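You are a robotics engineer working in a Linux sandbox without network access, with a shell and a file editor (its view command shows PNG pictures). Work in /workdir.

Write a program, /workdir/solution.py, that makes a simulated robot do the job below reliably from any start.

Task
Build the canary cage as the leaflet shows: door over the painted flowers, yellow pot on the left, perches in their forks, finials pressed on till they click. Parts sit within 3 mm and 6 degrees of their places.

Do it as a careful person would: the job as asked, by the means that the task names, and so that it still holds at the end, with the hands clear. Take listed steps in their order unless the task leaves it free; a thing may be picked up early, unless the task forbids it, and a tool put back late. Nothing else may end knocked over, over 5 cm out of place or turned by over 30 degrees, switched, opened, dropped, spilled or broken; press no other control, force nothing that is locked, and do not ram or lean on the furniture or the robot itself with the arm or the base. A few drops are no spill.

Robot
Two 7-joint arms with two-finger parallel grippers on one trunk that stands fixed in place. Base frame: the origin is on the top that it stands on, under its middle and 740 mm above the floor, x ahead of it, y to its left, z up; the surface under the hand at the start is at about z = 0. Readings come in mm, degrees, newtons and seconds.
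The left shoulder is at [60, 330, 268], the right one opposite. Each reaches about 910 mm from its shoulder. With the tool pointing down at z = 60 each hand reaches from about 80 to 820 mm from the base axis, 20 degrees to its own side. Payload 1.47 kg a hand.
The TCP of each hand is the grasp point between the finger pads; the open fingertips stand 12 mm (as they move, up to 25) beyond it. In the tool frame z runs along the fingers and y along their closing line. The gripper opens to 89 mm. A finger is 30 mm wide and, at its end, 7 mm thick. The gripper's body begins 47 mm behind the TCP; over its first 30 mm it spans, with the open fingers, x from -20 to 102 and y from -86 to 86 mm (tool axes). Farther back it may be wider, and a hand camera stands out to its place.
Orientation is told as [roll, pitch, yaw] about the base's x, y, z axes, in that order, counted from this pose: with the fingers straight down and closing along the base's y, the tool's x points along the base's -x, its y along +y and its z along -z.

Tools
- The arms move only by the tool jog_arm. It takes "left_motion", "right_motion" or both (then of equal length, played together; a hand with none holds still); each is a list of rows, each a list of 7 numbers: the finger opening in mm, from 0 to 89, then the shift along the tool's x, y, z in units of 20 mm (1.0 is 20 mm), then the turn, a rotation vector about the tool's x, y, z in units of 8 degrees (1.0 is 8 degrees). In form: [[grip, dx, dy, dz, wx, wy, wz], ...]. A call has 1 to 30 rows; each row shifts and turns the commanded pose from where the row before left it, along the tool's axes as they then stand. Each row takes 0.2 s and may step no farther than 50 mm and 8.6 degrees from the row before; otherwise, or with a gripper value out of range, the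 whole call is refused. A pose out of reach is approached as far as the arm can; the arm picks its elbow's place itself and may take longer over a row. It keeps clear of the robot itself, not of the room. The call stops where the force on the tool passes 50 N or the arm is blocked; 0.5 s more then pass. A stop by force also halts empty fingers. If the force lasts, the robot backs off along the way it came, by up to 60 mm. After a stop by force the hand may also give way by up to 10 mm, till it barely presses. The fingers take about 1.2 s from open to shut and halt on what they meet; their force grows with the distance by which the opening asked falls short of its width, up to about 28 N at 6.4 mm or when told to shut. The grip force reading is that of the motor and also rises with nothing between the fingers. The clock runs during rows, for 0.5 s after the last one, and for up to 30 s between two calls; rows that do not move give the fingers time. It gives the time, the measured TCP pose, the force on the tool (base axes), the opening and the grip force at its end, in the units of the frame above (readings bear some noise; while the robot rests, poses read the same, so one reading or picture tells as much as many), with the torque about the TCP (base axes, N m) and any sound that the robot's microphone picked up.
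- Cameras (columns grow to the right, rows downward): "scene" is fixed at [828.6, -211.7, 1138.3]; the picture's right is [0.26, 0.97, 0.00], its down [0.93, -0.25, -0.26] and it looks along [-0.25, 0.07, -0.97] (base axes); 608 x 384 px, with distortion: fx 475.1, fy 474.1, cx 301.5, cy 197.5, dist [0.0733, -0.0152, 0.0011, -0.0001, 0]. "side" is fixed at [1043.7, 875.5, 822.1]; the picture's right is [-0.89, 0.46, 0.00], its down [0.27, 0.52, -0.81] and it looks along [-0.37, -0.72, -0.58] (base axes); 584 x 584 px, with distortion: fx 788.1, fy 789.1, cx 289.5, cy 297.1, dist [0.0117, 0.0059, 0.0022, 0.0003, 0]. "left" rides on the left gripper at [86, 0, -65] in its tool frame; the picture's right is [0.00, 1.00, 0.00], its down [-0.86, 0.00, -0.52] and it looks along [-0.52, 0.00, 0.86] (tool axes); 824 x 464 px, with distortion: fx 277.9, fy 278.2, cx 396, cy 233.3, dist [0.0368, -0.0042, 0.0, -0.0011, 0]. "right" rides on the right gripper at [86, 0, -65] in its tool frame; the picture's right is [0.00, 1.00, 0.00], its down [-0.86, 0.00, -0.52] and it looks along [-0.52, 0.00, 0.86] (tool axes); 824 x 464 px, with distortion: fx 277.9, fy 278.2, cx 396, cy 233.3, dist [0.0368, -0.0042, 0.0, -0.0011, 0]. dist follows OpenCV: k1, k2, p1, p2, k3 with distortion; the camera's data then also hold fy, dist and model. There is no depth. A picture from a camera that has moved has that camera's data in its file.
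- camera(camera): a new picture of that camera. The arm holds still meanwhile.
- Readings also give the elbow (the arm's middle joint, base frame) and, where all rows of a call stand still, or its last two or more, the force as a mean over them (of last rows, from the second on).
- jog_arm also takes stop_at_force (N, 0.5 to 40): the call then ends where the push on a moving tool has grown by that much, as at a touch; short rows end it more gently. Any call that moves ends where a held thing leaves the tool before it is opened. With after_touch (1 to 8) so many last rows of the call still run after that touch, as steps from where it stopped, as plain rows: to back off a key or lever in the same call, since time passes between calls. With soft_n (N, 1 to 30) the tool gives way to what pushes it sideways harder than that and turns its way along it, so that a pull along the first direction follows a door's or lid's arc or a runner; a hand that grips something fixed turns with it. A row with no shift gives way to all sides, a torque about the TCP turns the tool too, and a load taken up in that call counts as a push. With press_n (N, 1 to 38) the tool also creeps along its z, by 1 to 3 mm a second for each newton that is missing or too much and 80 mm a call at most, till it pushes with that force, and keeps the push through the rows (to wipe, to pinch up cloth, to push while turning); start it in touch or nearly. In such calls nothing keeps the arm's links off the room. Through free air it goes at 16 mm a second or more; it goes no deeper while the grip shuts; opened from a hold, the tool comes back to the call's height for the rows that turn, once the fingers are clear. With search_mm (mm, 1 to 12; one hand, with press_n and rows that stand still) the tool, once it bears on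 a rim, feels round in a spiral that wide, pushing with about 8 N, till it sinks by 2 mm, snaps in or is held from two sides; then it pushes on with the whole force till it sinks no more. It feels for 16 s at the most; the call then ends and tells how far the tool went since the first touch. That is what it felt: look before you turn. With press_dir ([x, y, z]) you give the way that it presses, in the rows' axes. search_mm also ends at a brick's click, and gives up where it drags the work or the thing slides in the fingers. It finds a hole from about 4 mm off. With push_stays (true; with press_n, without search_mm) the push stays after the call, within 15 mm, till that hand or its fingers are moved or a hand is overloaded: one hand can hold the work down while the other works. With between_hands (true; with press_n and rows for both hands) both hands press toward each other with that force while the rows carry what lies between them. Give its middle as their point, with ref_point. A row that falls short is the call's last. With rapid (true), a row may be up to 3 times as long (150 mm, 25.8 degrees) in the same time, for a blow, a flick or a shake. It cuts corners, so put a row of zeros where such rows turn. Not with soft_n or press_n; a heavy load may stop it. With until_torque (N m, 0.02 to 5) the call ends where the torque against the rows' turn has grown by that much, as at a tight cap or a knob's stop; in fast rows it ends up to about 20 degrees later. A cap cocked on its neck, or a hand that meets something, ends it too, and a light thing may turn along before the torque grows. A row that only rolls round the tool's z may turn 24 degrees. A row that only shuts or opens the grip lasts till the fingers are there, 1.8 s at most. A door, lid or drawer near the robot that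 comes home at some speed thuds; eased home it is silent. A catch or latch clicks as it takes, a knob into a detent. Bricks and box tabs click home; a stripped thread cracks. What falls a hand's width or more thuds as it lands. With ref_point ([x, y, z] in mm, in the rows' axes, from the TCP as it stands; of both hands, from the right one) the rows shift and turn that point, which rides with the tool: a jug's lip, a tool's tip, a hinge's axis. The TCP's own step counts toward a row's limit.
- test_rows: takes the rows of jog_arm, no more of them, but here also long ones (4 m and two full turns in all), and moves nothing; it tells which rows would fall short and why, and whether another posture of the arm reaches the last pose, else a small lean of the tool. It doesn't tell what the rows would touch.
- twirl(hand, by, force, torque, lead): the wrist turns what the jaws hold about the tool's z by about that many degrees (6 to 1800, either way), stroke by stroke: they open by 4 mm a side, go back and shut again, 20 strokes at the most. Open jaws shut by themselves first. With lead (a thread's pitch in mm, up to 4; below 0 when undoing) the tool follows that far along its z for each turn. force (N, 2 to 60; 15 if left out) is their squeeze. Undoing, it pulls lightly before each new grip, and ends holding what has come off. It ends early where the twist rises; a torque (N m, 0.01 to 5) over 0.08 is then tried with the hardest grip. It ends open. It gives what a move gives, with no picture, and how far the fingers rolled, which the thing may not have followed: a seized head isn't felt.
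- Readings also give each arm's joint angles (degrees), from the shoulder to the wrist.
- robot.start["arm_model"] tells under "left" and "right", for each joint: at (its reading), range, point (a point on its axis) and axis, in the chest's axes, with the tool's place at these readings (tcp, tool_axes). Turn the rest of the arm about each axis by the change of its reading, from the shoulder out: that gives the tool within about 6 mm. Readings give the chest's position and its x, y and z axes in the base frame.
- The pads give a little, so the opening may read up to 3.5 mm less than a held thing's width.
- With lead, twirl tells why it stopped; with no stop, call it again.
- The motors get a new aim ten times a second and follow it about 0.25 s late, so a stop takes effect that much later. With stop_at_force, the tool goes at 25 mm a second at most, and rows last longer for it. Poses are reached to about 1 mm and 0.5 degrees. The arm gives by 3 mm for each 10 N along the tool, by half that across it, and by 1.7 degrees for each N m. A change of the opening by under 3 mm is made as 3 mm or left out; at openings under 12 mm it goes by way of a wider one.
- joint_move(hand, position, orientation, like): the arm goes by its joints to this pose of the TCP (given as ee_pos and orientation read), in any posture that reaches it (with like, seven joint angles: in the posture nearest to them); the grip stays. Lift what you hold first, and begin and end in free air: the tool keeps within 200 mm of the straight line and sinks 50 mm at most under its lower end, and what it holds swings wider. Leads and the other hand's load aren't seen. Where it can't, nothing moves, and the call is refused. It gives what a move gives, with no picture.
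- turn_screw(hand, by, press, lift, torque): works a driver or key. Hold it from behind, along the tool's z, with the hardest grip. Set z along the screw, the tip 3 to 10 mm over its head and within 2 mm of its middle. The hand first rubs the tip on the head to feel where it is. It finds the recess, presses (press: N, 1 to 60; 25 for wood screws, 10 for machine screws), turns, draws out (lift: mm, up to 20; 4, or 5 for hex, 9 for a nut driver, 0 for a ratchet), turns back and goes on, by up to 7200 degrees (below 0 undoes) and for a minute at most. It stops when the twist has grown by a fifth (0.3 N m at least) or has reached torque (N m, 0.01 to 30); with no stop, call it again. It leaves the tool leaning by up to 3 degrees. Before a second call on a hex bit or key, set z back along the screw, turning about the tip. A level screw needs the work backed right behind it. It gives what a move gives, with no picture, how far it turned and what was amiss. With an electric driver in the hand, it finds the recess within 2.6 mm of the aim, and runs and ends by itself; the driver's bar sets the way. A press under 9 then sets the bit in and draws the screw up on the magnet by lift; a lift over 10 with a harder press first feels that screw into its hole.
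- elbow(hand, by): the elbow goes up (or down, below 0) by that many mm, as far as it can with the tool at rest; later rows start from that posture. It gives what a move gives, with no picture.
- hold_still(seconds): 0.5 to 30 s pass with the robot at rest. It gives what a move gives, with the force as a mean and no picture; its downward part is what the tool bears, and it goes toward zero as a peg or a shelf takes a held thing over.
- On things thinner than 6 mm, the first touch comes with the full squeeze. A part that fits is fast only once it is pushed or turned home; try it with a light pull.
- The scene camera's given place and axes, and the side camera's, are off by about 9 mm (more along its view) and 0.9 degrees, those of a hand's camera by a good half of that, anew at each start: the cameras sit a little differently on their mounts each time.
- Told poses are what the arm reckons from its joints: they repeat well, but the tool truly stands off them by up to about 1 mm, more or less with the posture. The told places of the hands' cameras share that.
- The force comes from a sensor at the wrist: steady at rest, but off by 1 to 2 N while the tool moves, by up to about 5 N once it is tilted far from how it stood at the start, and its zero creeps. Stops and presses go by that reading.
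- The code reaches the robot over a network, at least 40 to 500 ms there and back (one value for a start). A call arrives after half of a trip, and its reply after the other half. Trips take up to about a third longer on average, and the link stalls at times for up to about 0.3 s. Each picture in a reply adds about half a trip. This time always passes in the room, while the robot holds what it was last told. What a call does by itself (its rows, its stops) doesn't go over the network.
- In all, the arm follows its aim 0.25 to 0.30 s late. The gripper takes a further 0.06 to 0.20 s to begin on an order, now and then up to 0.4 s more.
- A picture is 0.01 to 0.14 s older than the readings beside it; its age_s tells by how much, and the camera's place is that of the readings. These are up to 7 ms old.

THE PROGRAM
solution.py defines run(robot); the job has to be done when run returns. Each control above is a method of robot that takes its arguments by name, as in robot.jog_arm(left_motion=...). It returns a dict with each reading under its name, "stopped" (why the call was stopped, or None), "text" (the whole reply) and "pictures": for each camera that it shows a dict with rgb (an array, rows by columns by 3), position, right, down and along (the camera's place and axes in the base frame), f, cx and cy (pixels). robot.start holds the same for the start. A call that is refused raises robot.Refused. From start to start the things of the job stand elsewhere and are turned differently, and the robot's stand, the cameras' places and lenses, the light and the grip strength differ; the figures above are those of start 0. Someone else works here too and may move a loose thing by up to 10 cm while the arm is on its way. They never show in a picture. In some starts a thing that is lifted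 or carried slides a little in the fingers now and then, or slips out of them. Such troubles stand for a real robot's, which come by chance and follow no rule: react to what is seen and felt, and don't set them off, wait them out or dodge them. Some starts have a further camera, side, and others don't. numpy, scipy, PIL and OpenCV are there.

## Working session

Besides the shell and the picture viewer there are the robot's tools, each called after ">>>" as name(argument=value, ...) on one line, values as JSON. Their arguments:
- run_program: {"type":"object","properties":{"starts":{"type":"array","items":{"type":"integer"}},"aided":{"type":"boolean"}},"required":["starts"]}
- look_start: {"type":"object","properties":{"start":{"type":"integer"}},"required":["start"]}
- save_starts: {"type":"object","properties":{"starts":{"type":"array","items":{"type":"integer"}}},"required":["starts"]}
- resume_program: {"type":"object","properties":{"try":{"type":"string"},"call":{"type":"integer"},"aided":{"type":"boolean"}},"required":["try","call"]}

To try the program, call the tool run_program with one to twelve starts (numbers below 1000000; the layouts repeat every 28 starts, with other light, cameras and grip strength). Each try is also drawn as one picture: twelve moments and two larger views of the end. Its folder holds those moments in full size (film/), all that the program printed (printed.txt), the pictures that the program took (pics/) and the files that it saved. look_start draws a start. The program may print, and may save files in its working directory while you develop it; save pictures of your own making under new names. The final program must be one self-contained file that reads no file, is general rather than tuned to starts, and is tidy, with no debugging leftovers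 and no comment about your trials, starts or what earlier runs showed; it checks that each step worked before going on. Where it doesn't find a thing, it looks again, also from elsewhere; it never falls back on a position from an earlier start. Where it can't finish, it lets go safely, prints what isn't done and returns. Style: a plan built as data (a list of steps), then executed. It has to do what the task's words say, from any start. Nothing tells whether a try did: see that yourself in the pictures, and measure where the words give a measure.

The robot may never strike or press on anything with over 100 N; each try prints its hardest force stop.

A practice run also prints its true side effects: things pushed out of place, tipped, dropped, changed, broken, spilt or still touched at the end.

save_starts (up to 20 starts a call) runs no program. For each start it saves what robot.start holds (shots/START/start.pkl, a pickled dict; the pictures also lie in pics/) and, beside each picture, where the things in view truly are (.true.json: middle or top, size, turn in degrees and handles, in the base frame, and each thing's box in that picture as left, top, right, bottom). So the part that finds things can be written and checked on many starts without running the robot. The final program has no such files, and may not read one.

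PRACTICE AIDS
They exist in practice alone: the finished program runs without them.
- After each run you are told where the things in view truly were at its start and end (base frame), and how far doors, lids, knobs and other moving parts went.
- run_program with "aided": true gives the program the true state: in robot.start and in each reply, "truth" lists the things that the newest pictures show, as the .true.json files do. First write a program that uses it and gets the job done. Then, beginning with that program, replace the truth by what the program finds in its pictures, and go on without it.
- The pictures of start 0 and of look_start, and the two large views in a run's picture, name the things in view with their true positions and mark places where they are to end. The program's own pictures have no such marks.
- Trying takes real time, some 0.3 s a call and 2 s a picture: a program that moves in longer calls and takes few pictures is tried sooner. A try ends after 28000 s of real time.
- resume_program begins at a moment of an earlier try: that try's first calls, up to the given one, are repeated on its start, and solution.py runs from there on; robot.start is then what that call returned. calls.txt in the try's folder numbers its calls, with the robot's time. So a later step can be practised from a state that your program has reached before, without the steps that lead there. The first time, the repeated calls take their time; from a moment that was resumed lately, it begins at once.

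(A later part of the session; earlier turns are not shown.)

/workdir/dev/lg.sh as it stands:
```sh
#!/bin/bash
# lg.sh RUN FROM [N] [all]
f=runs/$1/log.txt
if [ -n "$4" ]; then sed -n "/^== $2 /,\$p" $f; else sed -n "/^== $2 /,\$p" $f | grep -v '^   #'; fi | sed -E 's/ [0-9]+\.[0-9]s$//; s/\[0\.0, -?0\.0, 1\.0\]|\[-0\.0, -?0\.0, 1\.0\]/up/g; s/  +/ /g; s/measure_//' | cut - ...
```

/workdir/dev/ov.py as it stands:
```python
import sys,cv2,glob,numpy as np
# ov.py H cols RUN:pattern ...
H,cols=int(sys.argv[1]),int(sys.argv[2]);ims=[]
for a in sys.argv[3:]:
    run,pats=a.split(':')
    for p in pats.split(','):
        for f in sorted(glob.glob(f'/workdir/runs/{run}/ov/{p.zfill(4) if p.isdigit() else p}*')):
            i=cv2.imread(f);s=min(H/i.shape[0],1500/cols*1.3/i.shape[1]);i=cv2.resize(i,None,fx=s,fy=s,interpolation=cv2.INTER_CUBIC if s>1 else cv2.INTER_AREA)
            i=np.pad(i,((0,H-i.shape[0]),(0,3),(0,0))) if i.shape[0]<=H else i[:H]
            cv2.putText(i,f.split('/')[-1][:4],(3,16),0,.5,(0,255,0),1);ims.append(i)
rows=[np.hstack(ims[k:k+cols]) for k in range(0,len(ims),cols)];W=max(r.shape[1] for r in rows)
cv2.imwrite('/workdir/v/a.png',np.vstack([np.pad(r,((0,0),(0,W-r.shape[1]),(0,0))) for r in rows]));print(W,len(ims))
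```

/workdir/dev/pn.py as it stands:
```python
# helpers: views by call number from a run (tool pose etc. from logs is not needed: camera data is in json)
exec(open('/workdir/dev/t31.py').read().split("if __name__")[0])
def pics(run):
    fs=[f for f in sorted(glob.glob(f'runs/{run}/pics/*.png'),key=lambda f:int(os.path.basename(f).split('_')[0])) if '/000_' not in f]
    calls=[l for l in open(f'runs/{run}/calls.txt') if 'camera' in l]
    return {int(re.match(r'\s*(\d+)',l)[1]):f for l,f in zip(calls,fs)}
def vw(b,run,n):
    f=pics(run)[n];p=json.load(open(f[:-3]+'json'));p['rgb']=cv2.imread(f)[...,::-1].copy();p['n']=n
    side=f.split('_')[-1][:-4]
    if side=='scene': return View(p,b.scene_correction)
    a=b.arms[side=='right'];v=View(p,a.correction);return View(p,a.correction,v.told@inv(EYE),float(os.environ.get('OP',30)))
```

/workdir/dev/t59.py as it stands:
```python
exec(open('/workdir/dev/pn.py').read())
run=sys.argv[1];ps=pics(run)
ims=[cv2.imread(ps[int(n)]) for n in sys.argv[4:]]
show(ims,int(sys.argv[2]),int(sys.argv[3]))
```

```bash
cd /workdir && W=260 dev/lg.sh 038_start107 5 30; ls runs/038_start107 runs/038_start107/film; python dev/t59.py 038_start107 330 3 77 80 84 87 91 111 114 117 120
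```

```text
== 5 mat surveyed call 65 real 144
 fit find_mat<run mat pics[71, 74] sup 0.29 n245 d[ 2.1 -13.8 -0. 0. 0. -5.1] -> (550.0 -474.8 -0.0|-178.4|up) 0.1s 
 fit find_mat<run mat pics[71, 74] sup 0.32 n133 d[ 2.5 -4.9 -0.1 0. 0. 0.4] -> (401.3 -483.4 -0.1|-172.9|up) 0.1s 
 fit find_mat<run mat pics[71, 74] sup 0.44 n251 d[-5.9 -6.3 -0. 0.1 -0. 1.3] -> (572.3 -474.2 -0.0|1.6|up) 0.1s 
 fit find_mat<run mat pics[71, 74] sup 0.44 n251 d[ 3. 2.8 -0. 0. -0. 0.6] -> (572.2 -474.2 -0.0|-178.5|up) 0.1s 
 fit survey<<module> mat pics[71, 74] sup 0.44 n251 d[ 0. 0. -0. 0. -0. 0.] -> (572.2 -474.2 -0.0|-178.4|up) 0.1s 
 recognise roof pics[71, 74] r40 1.33/0.91/328(481.9 -465.7 14.6|97.0|up) 0.93/0.70/98(475.1 -463.3 2.1|95.4|[0.04, -0.03, 1.0]) 0.70/0.43/80(469.9 -458.6 0.2|97.2|up)
 recognise tray pics[71, 74] r260 1.22/0.74/409(678.3 -423.6 14.0|-88.4|[0.01, -0.0, 1.0]) 0.66/0.43/412(675.3 -431.5 26.8|91.3|[-0.0, -0.01, 1.0]) 0.55/0.39/414(673.9 -435.7 34.4|-88.4|[-0.02, -0.01, 1.0])
 recognise finial pics[71, 74] r260 1.11/0.80/70(709.5 -545.9 14.1|-0.1|up) 1.09/0.78/119(674.2 -542.5 23.0|82.2|[-0.13, -0.99, 0.0]) 0.99/0.73/123(738.6 -569.0 23.0|102.4|[0.21, -0.98, 0.0])
 recognise finial pics[71, 74] r260 1.10/0.79/121(674.2 -542.6 23.0|82.3|[-0.13, -0.99, 0.0]) 1.00/0.76/126(625.6 -601.9 23.1|141.4|[0.78, -0.62, 0.0]) 0.99/0.73/126(738.6 -569.1 23.0|-77.7|[0.22, -0.98, -0.0])
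 recognise finial pics[71, 74] r260 1.01/0.76/129(625.6 -601.9 23.1|141.3|[0.78, -0.62, 0.0]) 0.99/0.73/125(738.6 -569.1 23.0|102.3|[0.21, -0.98, 0.0]) 0.66/0.36/116(641.6 -617.8 23.1|-51.8|[-0.62, 0.79, 0.0])
 recognise finial pics[71, 74] r260 0.99/0.73/124(738.6 -569.1 23.0|102.2|[0.21, -0.98, 0.0]) 0.65/0.36/112(746.1 -589.0 23.0|118.7|[-0.48, 0.88, -0.0]) 0.58/0.28/99(739.9 -577.8 40.1|-0.1|[0.0, 0.0, -1.0])
== 6 base within reach call 74 real 284
 > locate
 fit inspect<g mat pics[77, 80] sup 0.82 n94 d[-0.4 0.2 0.1 -0. 0. 0. ] -> (571.8 -474.0 0.1|-178.4|up) 0.1s 
 recognise finial pics[77, 80] r15 0.97/0.72/122(625.8 -601.5 23.1|141.2|[0.78, -0.63, 0.02]) 0.96/0.71/124(625.8 -601.4 23.1|141.2|[0.78, -0.63, 0.0]) 0.57/0.28/146(640.9 -618.1 23.6|122.2|[-0.53, 0.85, -0.02])
 LEG finial 3 right rest c14.9 at[-21. 0. 6.] z[1.0, -0.0, -0.0] (625.8 -601.5 23.1|-38.8|[0.78, -0.63, 0.02])>(438.4 17.4 24.5|90.5|[-1.0, 0.0, 0.0])
 > take
 fit look_again<seize finial pics[84] sup 0.12 n67 d[-1.6 1.8 0.1 0. 0. 0.6] -> (624.1 -599.8 23.2|141.8|[0.78, -0.62, 0.02]) 0.1s 
 !! Trouble the finial 3 is not where it was
 > recover
 > locate
 fit inspect<g mat pics[87, 91] sup 0.93 n122 d[ 1.4 -0.3 0.1 0. 0.1 -0.1] -> (573.2 -474.3 0.1|-178.5|up) 0.1s 
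 recognise finial pics[87, 91] r15 0.11/0.12/130(609.4 -630.1 23.0|42.9|[0.73, 0.68, -0.0]) 0.09/0.10/107(617.2 -610.4 40.0|0.3|[-0.0, 0.0, -1.0]) 0.08/0.14/145(628.0 -615.3 18.1|40.9|[-0.78, -0.62, 0.02])
 fit inspect<g mat pics[94, 97, 101] sup 0.87 n205 d[-0.3 0.2 -0. 0. 0. -0.1] -> (572.9 -474.1 -0.0|-178.5|up) 0.2s 
 recognise finial pics[94, 97, 101] r140 1.05/0.72/153(607.2 -539.0 23.1|59.0|[-0.51, -0.86, 0.0]) 0.84/0.53/100(603.2 -545.8 14.1|0.1|up) 0.76/0.43/153(593.4 -556.7 23.0|44.0|[0.71, 0.71, -0.0])
 fit inspect<g mat pics[105, 108] sup 0.84 n90 d[ 0. 0.1 0.1 -0. -0. 0.2] -> (572.9 -474.1 0.1|-178.3|up) 0.1s 
 recognise finial pics[105, 108] r15 1.04/0.72/137(607.9 -538.9 22.7|59.4|[-0.51, -0.86, 0.01]) 1.03/0.71/138(607.9 -538.8 22.8|-120.6|[-0.51, -0.86, -0.0]) 0.71/0.35/122(594.8 -556.7 22.7|45.9|[0.69, 0.72, -0.0])
 > locate
 fit inspect<g mat pics[111, 114] sup 0.95 n87 d[ 0.2 -0.3 -0. 0. 0. -0.1] -> (573.1 -474.3 -0.0|-178.4|up) 0.1s 
runs/038_start107:
calls.txt
film
film.png
fits.pkl
log.txt
ov
pics
printed.txt
solution.py
st

runs/038_start107/film:
00_0s.png
01_14s.png
02_52s.png
03_76s.png
04_108s.png
05_167s.png
06_241s.png
07_284s.png
08_417s.png
09_530s.png
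10_702s.png
11_754s.png
```

View /workdir/v/a.png

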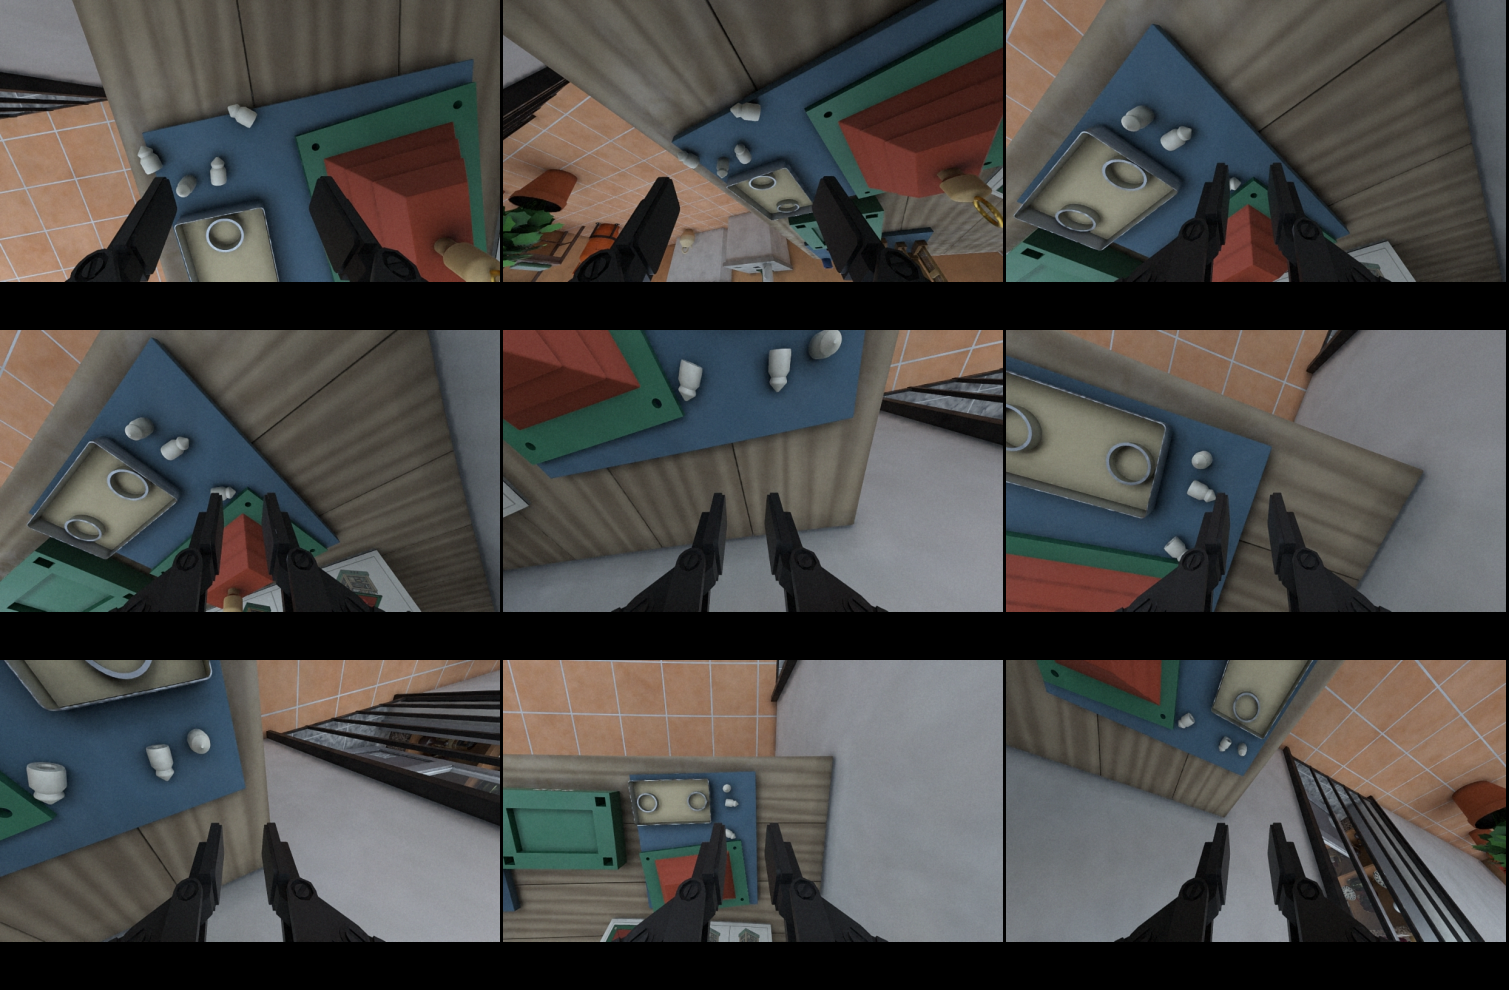

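View /workdir/runs/038_start107/film.png

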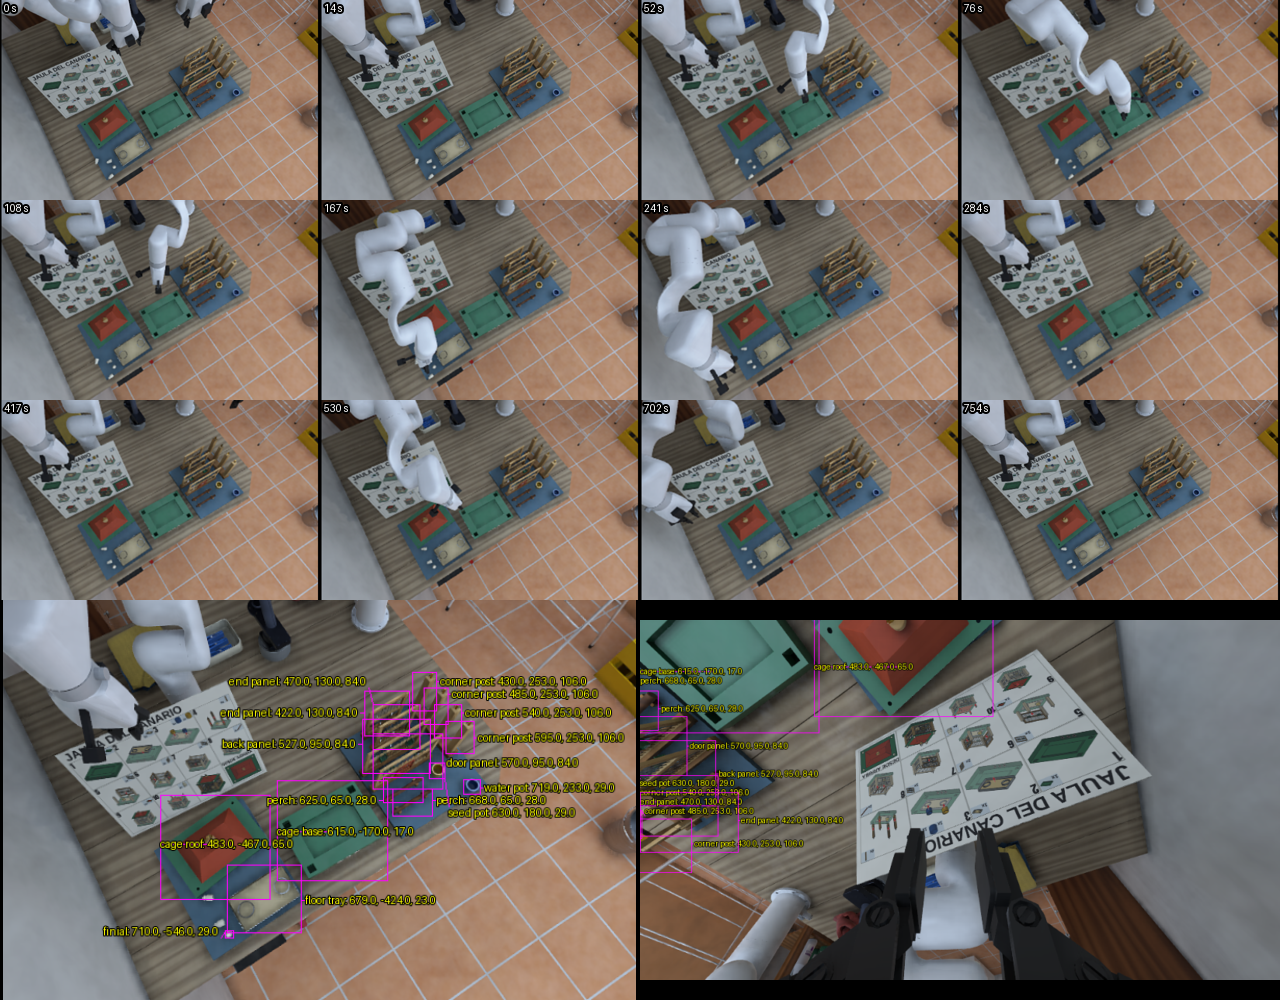

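```bash
cd /workdir && sed -n 74,135p runs/038_start107/calls.txt | cut -c1-200; awk '/== 6/,/pics\[94/' runs/038_start107/log.txt | cut -c1-170
```

```text
74 138.3 s camera
75 166.6 s joint_move
76 167.8 s hold_still
77 168.2 s camera
78 170.2 s joint_move
79 171.5 s hold_still
80 171.8 s camera
81 179.4 s jog_arm
82 181.8 s joint_move
83 183.1 s hold_still
84 183.4 s camera
85 185.4 s joint_move
86 186.8 s hold_still
87 187.1 s camera
88 189.5 s joint_move
89 191.7 s joint_move
90 193.1 s hold_still
91 193.4 s camera
92 200.1 s joint_move
93 201.4 s hold_still
94 201.7 s camera
95 203.5 s joint_move
96 204.8 s hold_still
97 205.1 s camera
98 207.2 s joint_move
99 208.9 s joint_move
100 210.2 s hold_still
101 210.5 s camera
102 216.9 s joint_move
103 218.3 s joint_move
104 219.7 s hold_still
105 219.9 s camera
106 221.9 s joint_move
107 223.2 s hold_still
108 223.5 s camera
109 227.3 s joint_move
110 228.6 s hold_still
111 228.9 s camera
112 231.0 s joint_move
113 232.3 s hold_still
114 232.6 s camera
115 239.7 s joint_move
116 241.0 s hold_still
117 241.3 s camera
118 244.4 s joint_move
119 245.7 s hold_still
120 246.0 s camera
121 248.9 s joint_move
122 251.5 s joint_move
123 254.2 s joint_move
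124 255.4 s hold_still
125 255.7 s camera
126 265.8 s joint_move
127 268.0 s joint_move
128 268.3 s camera
129 274.5 s joint_move
130 276.0 s joint_move
131 277.3 s hold_still
132 277.6 s camera
133 280.0 s joint_move
134 282.2 s joint_move
135 283.6 s hold_still
== 6 base within reach  call 74  real 284
 > locate
   #75 t167 joi r [ 646.4 -560.3  107.5] w88.7 F[-0.5  0.3  0.1] j3=1   
   #78 t170 joi r [ 636.6 -613.9  123.7] w88.7 F[-0.1  0.2  0.3] j3=-0   
  fit inspect<g mat pics[77, 80] sup 0.82 n94 d[-0.4  0.2  0.1 -0.   0.   0. ] -> (571.8 -474.0 0.1|-178.4|[0.0, 0.0, 1.0]) 0.1s 
  recognise finial pics[77, 80] r15 0.97/0.72/122(625.8 -601.5 23.1|141.2|[0.78, -0.63, 0.02]) 0.96/0.71/124(625.8 -601.4 23.1|141.2|[0.78, -0.63, 0.0]) 0.57/0.28/146(640
 LEG finial 3 right rest c14.9 at[-21.   0.   6.] z[1.0, -0.0, -0.0] (625.8 -601.5 23.1|-38.8|[0.78, -0.63, 0.02])>(438.4 17.4 24.5|90.5|[-1.0, 0.0, 0.0]) 3.8s
 > take
   #81 t179 jog r3 [ 636.7 -613.6  123.5] w27.5 F[-0.4  0.3  0. ] j3=-0   
   #82 t182 joi r [ 629.6 -604.2   99.8] w27.5 F[-0.6  0.3  0.1] j3=-0   
  fit look_again<seize finial pics[84] sup 0.12 n67 d[-1.6  1.8  0.1  0.   0.   0.6] -> (624.1 -599.8 23.2|141.8|[0.78, -0.62, 0.02]) 0.1s 
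 !! Trouble the finial 3 is not where it was
 > recover
 > locate
   #85 t185 joi r [ 619.8 -596.9  121.1] w27.5 F[-1.   0.7 -0.4] j3=-1   
   #88 t190 joi r [ 627.8 -615.3  121.3] w27.5 F[-0.5  0.4  0. ] j3=0   
   #89 t192 joi r [ 633.7 -632.8  120.9] w27.5 F[-0.3  0.7 -0.1] j3=0   
  fit inspect<g mat pics[87, 91] sup 0.93 n122 d[ 1.4 -0.3  0.1  0.   0.1 -0.1] -> (573.2 -474.3 0.1|-178.5|[0.0, -0.0, 1.0]) 0.1s 
  recognise finial pics[87, 91] r15 0.11/0.12/130(609.4 -630.1 23.0|42.9|[0.73, 0.68, -0.0]) 0.09/0.10/107(617.2 -610.4 40.0|0.3|[-0.0, 0.0, -1.0]) 0.08/0.14/145(628.0 -6
   #92 t200 joi r [ 593.9 -626.7  307.8] w27.5 F[-0.5  0.5 -0.1] j3=-1   
   #95 t204 joi r [ 657.7 -496.9  285.8] w27.5 F[-0.6  0.2  0.1] j3=1   
   #98 t207 joi r [ 610.4 -521.7  291.6] w27.5 F[-0.5  0.3  0. ] j3=1   
   #99 t209 joi r [ 547.9 -535.7  285.6] w27.5 F[-0.2  0.5  0. ] j3=0   
  fit inspect<g mat pics[94, 97, 101] sup 0.87 n205 d[-0.3  0.2 -0.   0.   0.  -0.1] -> (572.9 -474.1 -0.0|-178.5|[0.0, -0.0, 1.0]) 0.2s 
```

```bash
cd /workdir && cat dev/t59.py; ls runs/038_start107/pics | head -5; python dev/t59.py 038_start107 420 2 94 97 101 105 108 125
```

```text
exec(open('/workdir/dev/pn.py').read())
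run=sys.argv[1];ps=pics(run)
ims=[cv2.imread(ps[int(n)]) for n in sys.argv[4:]]
show(ims,int(sys.argv[2]),int(sys.argv[3]))
000_left.json
000_left.png
000_right.json
000_right.png
000_scene.json
```

View /workdir/v/a.png

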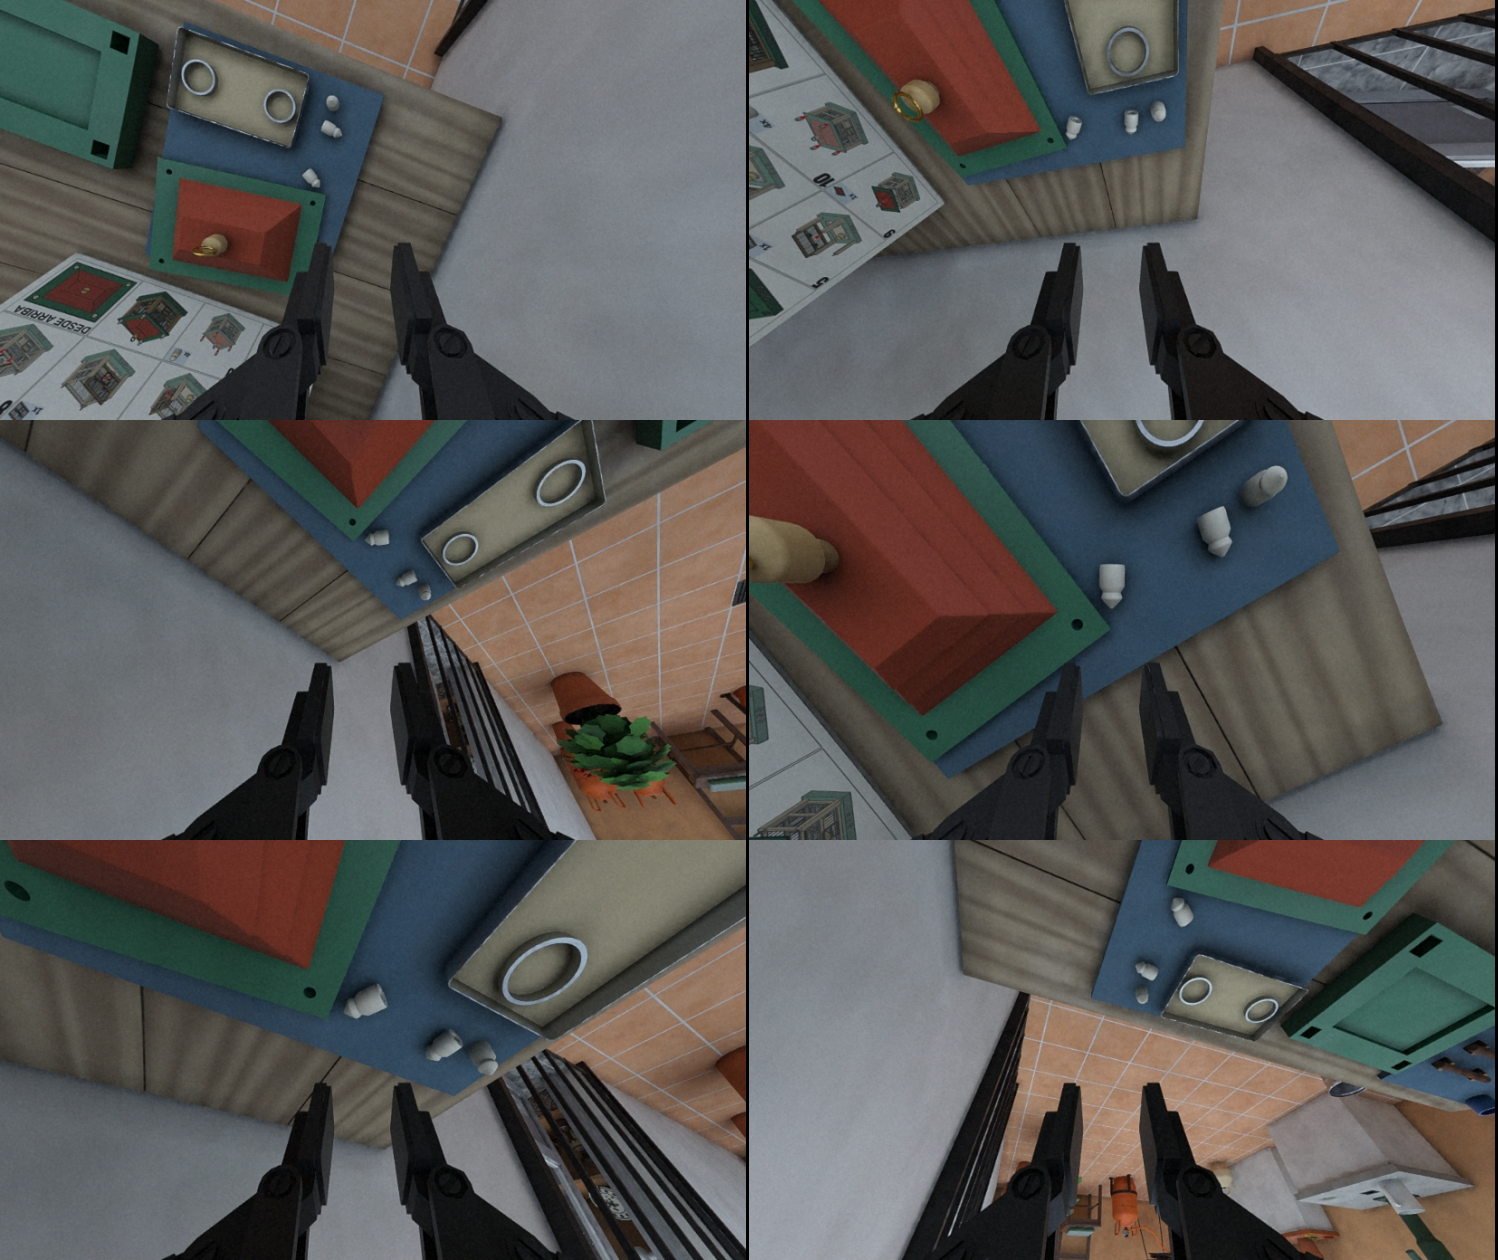

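```bash
cd /workdir && W=220 dev/lg.sh 038_start92 4 12; grep -n "fit .* board" runs/03[48]_*/log.txt | grep -v "find_big" | awk '{print $1,$3,$5,$6,$7,$8,$9,$10}' | cut -c1-120 | grep find_again | head -40; python dev/ov.py 460 2 038_start92:0289,0291,0299
```

```text
== 4 kit board surveyed call 57 real 124
 fit survey<<module> board pics[61, 65] sup 0.33 n1968 d[-3.7 -3.5 0.6 -0. -0.1 0.3] -> (580.4 154.2 0.6|1.9|up) 1.0s 
 recognise yellow pot pics[61, 65] r260 1.17/0.83/218(676.8 199.0 13.9|-173.4|up) 1.15/0.83/215(676.8 199.1 13.9|-171.6|up) 1.15/0.83/217(676.8 199.0 14.0|5.0|up)
 recognise blue pot pics[61, 65] r260 1.01/0.78/155(743.8 272.1 14.0|178.5|[-0.01, 0.01, 1.0]) 0.98/0.78/151(743.7 272.2 13.9|3.7|[-0.0, 0.01, 1.0]) 0.69/0.49/93(743.8 271.1 44.0|-179.0|[0.01, -0.0, -1.0])
== 5 mat surveyed call 65 real 164
 fit find_mat<run mat pics[72, 75] sup 0.63 n133 d[-7.6 12.6 -0.1 -0. 0. -0.7] -> (414.7 -463.0 -0.1|-0.1|up) 0.1s 
 fit find_mat<run mat pics[72, 75] sup 0.69 n241 d[-2.9 10.8 0.3 -0.1 0.1 -0.7] -> (569.3 -463.1 0.3|-0.1|up) 0.1s 
 fit find_mat<run mat pics[72, 75] sup 0.69 n241 d[-2.4 -7.6 0.3 -0.1 0.1 0.3] -> (569.3 -463.1 0.3|-0.1|up) 0.1s 
 fit find_mat<run mat pics[72, 75] sup 0.69 n241 d[-12.4 4. 0.3 -0.1 0.1 -0.4] -> (569.4 -463.1 0.3|-0.1|up) 0.1s 
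 fit survey<<module> mat pics[72, 75] sup 0.69 n241 d[-0. 0.1 0.3 -0.1 0.1 0. ] -> (569.3 -463.1 0.3|-0.1|up) 0.1s 
 recognise roof pics[72, 75] r40 1.33/0.90/327(496.6 -463.4 14.4|89.9|up) 0.26/0.00/0(490.1 -453.9 0.0|-91.5|up) 0.16/0.00/0(497.3 -474.7 0.1|-89.4|up)
 recognise tray pics[72, 75] r260 1.12/0.65/415(677.1 -415.9 13.7|89.9|up) 0.61/0.39/414(674.8 -423.8 26.9|-90.0|up) 0.47/0.34/411(676.2 -426.1 33.8|89.7|[0.01, -0.01, 1.0])
runs/034_start63/log.txt:427: find_again<fit_part pics[330] sup 0.56 n1031 d[ 0.4
runs/034_start63/log.txt:428: find_again<fit_part pics[330] sup 0.56 n1032 d[-1.5 0.5
runs/034_start63/log.txt:429: find_again<fit_part pics[330] sup 0.10 n1091 d[-3.5 6.9
runs/034_start63/log.txt:433: find_again<fit_part pics[334, 337] sup 0.56 n1895 d[-0.5
runs/038_start92/log.txt:359: find_again<fit_part pics[291] sup 0.44 n1188 d[-1. 2.7
runs/038_start92/log.txt:360: find_again<fit_part pics[291] sup 0.44 n1196 d[ 0.3
runs/038_start92/log.txt:361: find_again<fit_part pics[291] sup 0.21 n1197 d[ 4.1
runs/038_start92/log.txt:366: find_again<fit_part pics[296, 299] sup 0.39 n2148 d[
777 3
```

View /workdir/v/a.png

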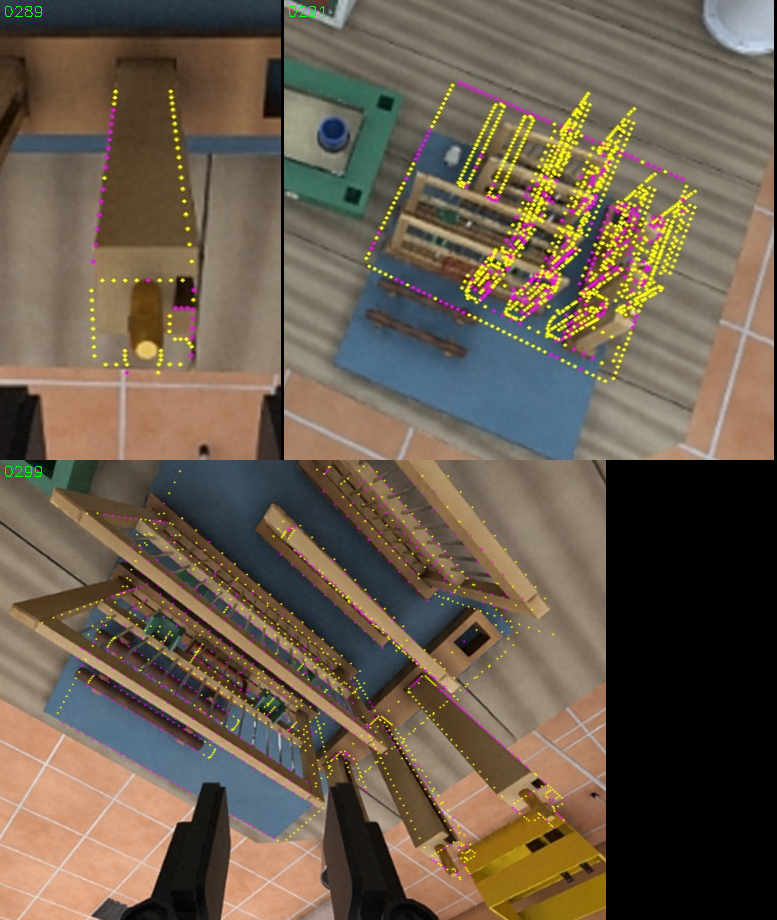

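```bash
cd /workdir && cat dev/rp.py; grep -h "fit .* board" runs/038_start92/log.txt | cut -c1-170; for r in runs/028_* runs/034_* runs/038_*; do echo $r $(grep "fit .* board" $r/log.txt | head -3 | awk '{printf "%s ", $0}' | grep -o "sup [0-9.]* n[0-9]* d\[[^]]*\]" | tr '\n' ' '); done
```

```text
import glob,os,json,pickle,re,sys
os.chdir('/workdir')
exec(''.join(open(f).read() for f in sorted(glob.glob('/workdir/src/*.py'))))
np.set_printoptions(precision=2,suppress=True,linewidth=200)
pad=lambda c:np.r_[c,0,0][:11]
def MODELS():
    return {'leaflet': leaflet_model(), 'base': base_model(), 'board': board_model(),'mat': mat_model(), 'roof': roof_model(), 'tray': tray_model(),'yellow pot': pot_model('yellow'), 'blue pot': pot_model('blue'),'post':POST,'back panel':LONG_PANEL,'end':END_PANEL,'perch':PERCH,'finial':FINIAL}
M=MODELS()
def picture(run,k):
    f=[f for f in sorted(glob.glob(f'runs/{run}/pics/*.png'),key=lambda f:int(os.path.basename(f).split('_')[0])) if '/000_' not in f][k-1];p=json.load(open(f[:-3]+'json'));p['rgb']=cv2.imread(f)[...,::-1].copy();return p
def centre(model,pose):
    P = np.vstack([apply(s.pose, grid(*[(-h, h) for h in s.half])) for s in model.solids]); return apply(pose, ((P.min(0) + P.max(0)) / 2)[None])[0]
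def recs(pat):
    for d in sorted(glob.glob(f'runs/{pat}')):
        run=d[5:];L=[l for l in open(d+'/log.txt') if l.startswith('  fit ')];f=open(d+'/fits.pkl','rb')
        for l in L:
            r=pickle.load(f);r['run']=run;r['line']=l;m=re.search(r'T\[(.*?)\]',l)
            r['true']=centre(M[r['name']],r['out'])+np.array(m[1].split(),float) if m and r['name'] in M else None
            r['n']=r['views'][-1][0] if r['views'] else 0
            yield r
def rviews(r): return [View(picture(r['run'],k),pad(c),t,o) for n,k,c,t,o in r['views']]
def rsolids(r): return [Solid(*s) for s in r['solids']]
def refit(r,model=None,views=None,**k):
    a=dict(pose=r['pose'],solids=rsolids(r),spread=r['spread'],frame=r['frame'],riders=[(M[n],l) for n,l in r['riders']]);a.update(k)
    return fit(views or rviews(r),model or M[r['name']],**a)
def draw(v,items,solids=(),z=2,crop=True):
    im=cv2.resize(v.picture['rgb'][...,::-1],None,fx=z,fy=z,interpolation=cv2.INTER_CUBIC);us=[]
    for m,p in items:
        E=Edges(v,m,p,list(solids)).scan(4);o,w=E.match(.6);us+=list(E.pixels)
        for u,ww in zip(E.pixels,w): cv2.circle(im,tuple(int(round(((a+.5)*z-.5)*8)) for a in u),8,(255,0,255) if ww>.4 else (0,255,255),-1,cv2.LINE_AA,3)
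    if us and crop:
        lo=np.maximum(np.min(us,0)*z-70,0).astype(int);hi=(np.max(us,0)*z+70).astype(int);im=im[lo[1]:hi[1],lo[0]:hi[0]]
    return im
def show(ims,H=400,cols=3):
    ims=[cv2.resize(i,None,fx=min(H/i.shape[0],1500/cols/i.shape[1]),fy=min(H/i.shape[0],1500/cols/i.shape[1]),interpolation=cv2.INTER_AREA) for i in ims]
    ims=[np.pad(i[:H],((0,max(0,H-i.shape[0])),(0,3),(0,0))) for i in ims]
    rows=[np.hstack(ims[k:k+cols]) for k in range(0,len(ims),cols)];W=max(r.shape[1] for r in rows)
    cv2.imwrite('/workdir/v/a.png',np.vstack([np.pad(r,((0,0),(0,W-r.shape[1]),(0,0))) for r in rows]))
  fit find_big_things<run board pics[5] sup 0.40 n332 d[ 4.2  2.4 -0.2  0.1 -0.2  0.4] -> (583.7 148.7 -0.2|1.5|[-0.0, -0.0, 1.0]) 0.1s 
  fit survey<<module> board pics[61, 65] sup 0.33 n1968 d[-3.7 -3.5  0.6 -0.  -0.1  0.3] -> (580.4 154.2 0.6|1.9|[-0.0, 0.0, 1.0]) 1.0s 
  fit find_again<fit_part board pics[291] sup 0.44 n1188 d[-1.   2.7  1.1 -0.  -0.5  0.8] -> (579.6 156.9 1.1|2.7|[-0.01, 0.0, 1.0]) 0.7s 
  fit find_again<fit_part board pics[291] sup 0.44 n1196 d[ 0.3  1.   1.3 -0.  -0.5  1.5] -> (579.9 156.6 1.3|2.6|[-0.01, -0.0, 1.0]) 0.7s 
  fit find_again<fit_part board pics[291] sup 0.21 n1197 d[ 4.1 -3.   0.   0.1  0.3 -0.6] -> (478.4 163.4 0.0|-91.5|[0.0, -0.0, 1.0]) 0.7s 
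  fit find_again<fit_part board pics[296, 299] sup 0.39 n2148 d[ 0.6 -1.3  1.  -0.1  0.2 -0.7] -> (580.1 155.6 1.0|2.0|[0.0, 0.0, 1.0]) 1.4s 
runs/028_start29 sup 0.52 n332 d[-0.4 -1.6 0.2 0. 0. 2.3]
runs/028_start31 sup 0.49 n332 d[-2.3 0.4 -0.2 0.1 -0.1 1.3] sup 0.54 n1986 d[ 2.2 0.9 -0.3 -0. -0.1 -0.6]
runs/028_start32 sup 0.55 n326 d[-3.6 1. -0.2 -0. -0. 0. ] sup 0.57 n2041 d[-0.3 2.4 0.5 -0. 0.1 -0.1]
runs/028_start37 sup 0.55 n328 d[ 0.8 -1.4 -0. 0. -0.2 -1.2] sup 0.56 n1888 d[-0.6 5.5 0.8 0.1 0.1 0.2]
runs/028_start38 sup 0.56 n329 d[-1.4 -0.6 -0.1 -0.1 0.1 -0.2] sup 0.52 n1935 d[-1.5 0.9 0.4 0.2 0.1 0.7]
runs/028_start43 sup 0.57 n332 d[-0.3 1.9 0.3 0. 0.2 0.5] sup 0.56 n1968 d[ 1.1 -2.4 0.9 -0. 0.2 -0. ] sup 0.62 n706 d[-0.3 2.7 0.4 0.1 -0.3 -0.1]
runs/028_start46 sup 0.46 n328 d[ 0.7 -5.9 -0. 0. 0.1 1.1] sup 0.56 n2018 d[ 5.9 4.6 0.3 0. 0. -0.3]
runs/028_start47 sup 0.48 n329 d[-0.2 2. -0.1 -0.1 -0. 0.3] sup 0.54 n1973 d[ 1.5 0.2 0.5 0. 0.2 -1. ]
runs/028_start49 sup 0.48 n329 d[-0.2 0.9 0.1 0. -0.1 2.4] sup 0.55 n2042 d[-1.9 -3.2 0. -0.1 0.2 0. ]
runs/028_start50 sup 0.47 n329 d[ 7.6 -3.8 0. -0. 0.2 1. ] sup 0.57 n1959 d[ 2.4 -1.7 0.7 0.1 0. -0.6]
runs/028_start55 sup 0.52 n329 d[-3.9 1.6 -0.1 0. -0.1 0.3] sup 0.47 n1862 d[ 0.4 -0.3 0.7 -0.1 -0.2 -0.3]
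runs/028_start61 sup 0.54 n332 d[-1.3 0.3 0.1 0.1 0. 0.7] sup 0.54 n1914 d[ 7.2 4.9 0.8 0. 0.1 -0.9]
runs/034_start56 sup 0.56 n330 d[-3.3 2.7 0.1 0.1 -0. 0.4] sup 0.57 n1991 d[ 2.2 2. 0.6 -0.1 0. -0. ]
runs/034_start57 sup 0.54 n330 d[-1. 2.9 0.1 -0.1 -0.2 0.1] sup 0.57 n2243 d[ 0.1 1.4 0.3 -0. 0. 0.2]
runs/034_start58 sup 0.57 n332 d[-0.1 1.3 -0.2 -0.2 -0. 0.2] sup 0.57 n2004 d[-0.3 -1.8 1.2 -0.1 0.1 0.5]
runs/034_start62 sup 0.39 n328 d[ 0.4 1.3 -0.3 0.1 -0.3 0.5] sup 0.57 n2032 d[-2.3 -2. 0.5 -0.1 0.1 -0.5]
runs/034_start63 sup 0.50 n330 d[-1.4 -0.8 0.4 0. -0.1 -0.3] sup 0.55 n2048 d[-0. -0.4 0.4 -0.1 0.1 0. ] sup 0.56 n1031 d[ 0.4 0.1 1.4 1. -0.3 -0.2]
runs/034_start64 sup 0.53 n329 d[-0.7 -0.4 -0.1 -0.1 0.2 0.3] sup 0.52 n1887 d[-0.1 4.4 0.5 0.2 -0.1 -0.5]
runs/034_start67 sup 0.49 n329 d[-3.1 -2. -0.1 -0. -0.1 -0.2] sup 0.53 n1894 d[-2.9 2.8 1.2 -0.1 0.1 1. ]
runs/034_start68 sup 0.56 n322 d[-0.1 1.5 0.1 0.1 -0. -0.2] sup 0.56 n1852 d[-0. -3.4 0.6 0.1 0.1 0. ]
runs/034_start69 sup 0.54 n328 d[ 0.3 0.9 0.1 0.1 -0.1 -0.8] sup 0.55 n1978 d[ 4.6 -0.9 0.5 -0.2 0.1 -0.9]
runs/034_start70 sup 0.44 n332 d[ 1.5 0.9 -0.1 -0. -0. 0.6] sup 0.54 n1956 d[-3. 3.7 0.6 -0.1 -0.2 -0.9]
runs/034_start72 sup 0.51 n329 d[ 0.4 0.4 0. -0.1 0. 0.1] sup 0.54 n1988 d[ 4.1 -5.8 0.8 0. -0.1 -0.9]
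runs/034_start73 sup 0.50 n327 d[-1. -0.9 0.1 -0.3 0.3 1.3] sup 0.56 n2158 d[-1.1 -3.5 0.5 -0.3 0.3 0.3]
runs/038_start101 sup 0.50 n332 d[-3.5 -1.4 -0.1 0.1 -0. 1.4] sup 0.53 n1898 d[ 1.8 3.5 0.6 0.1 0. -0.7]
runs/038_start104 sup 0.51 n332 d[ 0.9 1.3 -0.1 0.1 0.2 0.7] sup 0.55 n1917 d[-0.3 1.4 0.4 0.1 -0.1 -0.5]
runs/038_start107 sup 0.43 n324 d[ 1.2 0.5 0.3 0.2 0.2 -0.7] sup 0.59 n1989 d[-0.4 -6.4 0.9 -0.1 0.2 0.3]
runs/038_start108 sup 0.53 n329 d[-1.7 -0.4 -0.3 0. -0.1 1.2] sup 0.56 n1914 d[-3.5 3.6 0.4 -0.1 0. 0.5]
runs/038_start109 sup 0.51 n324 d[ 0.7 0.9 0.1 -0. -0. -0.5] sup 0.53 n1992 d[0.7 1.8 0.5 0. 0.2 0. ]
runs/038_start110 sup 0.67 n331 d[ 0.3 5.4 0. -0. 0. -1.6] sup 0.57 n2067 d[ 3.8 1.4 1.1 0.1 -0. -0.2]
runs/038_start84 sup 0.46 n332 d[-0.3 4. -0.3 -0.3 0.1 1.4] sup 0.57 n1976 d[ 4.3 0.5 0.8 0.1 -0.1 -0.9]
runs/038_start91 sup 0.50 n330 d[-4. 5.5 -0. 0.3 -0.3 0.1] sup 0.54 n1922 d[ 2.5 2.9 1. 0.1 -0.1 -0.5]
runs/038_start92 sup 0.40 n332 d[ 4.2 2.4 -0.2 0.1 -0.2 0.4] sup 0.33 n1968 d[-3.7 -3.5 0.6 -0. -0.1 0.3] sup 0.44 n1188 d[-1. 2.7 1.1 -0. -0.5 0.8]
runs/038_start95 sup 0.47 n327 d[ 0.5 2.7 -0.2 -0.3 -0.1 -0.7] sup 0.54 n1966 d[-4.4 -2.2 0.8 -0. 0.3 0.3]
runs/038_start97 sup 0.50 n331 d[-3.2 -2.3 0.2 -0. 0.1 -0.6] sup 0.56 n1977 d[ 5.5 1.3 0.7 0. 0.1 -1. ]
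runs/038_start98 sup 0.55 n332 d[ 2.3 -0.6 0.2 0. 0.2 0.9] sup 0.54 n1995 d[ 5.6 0.1 0.9 0.1 0.1 -0.3]
```

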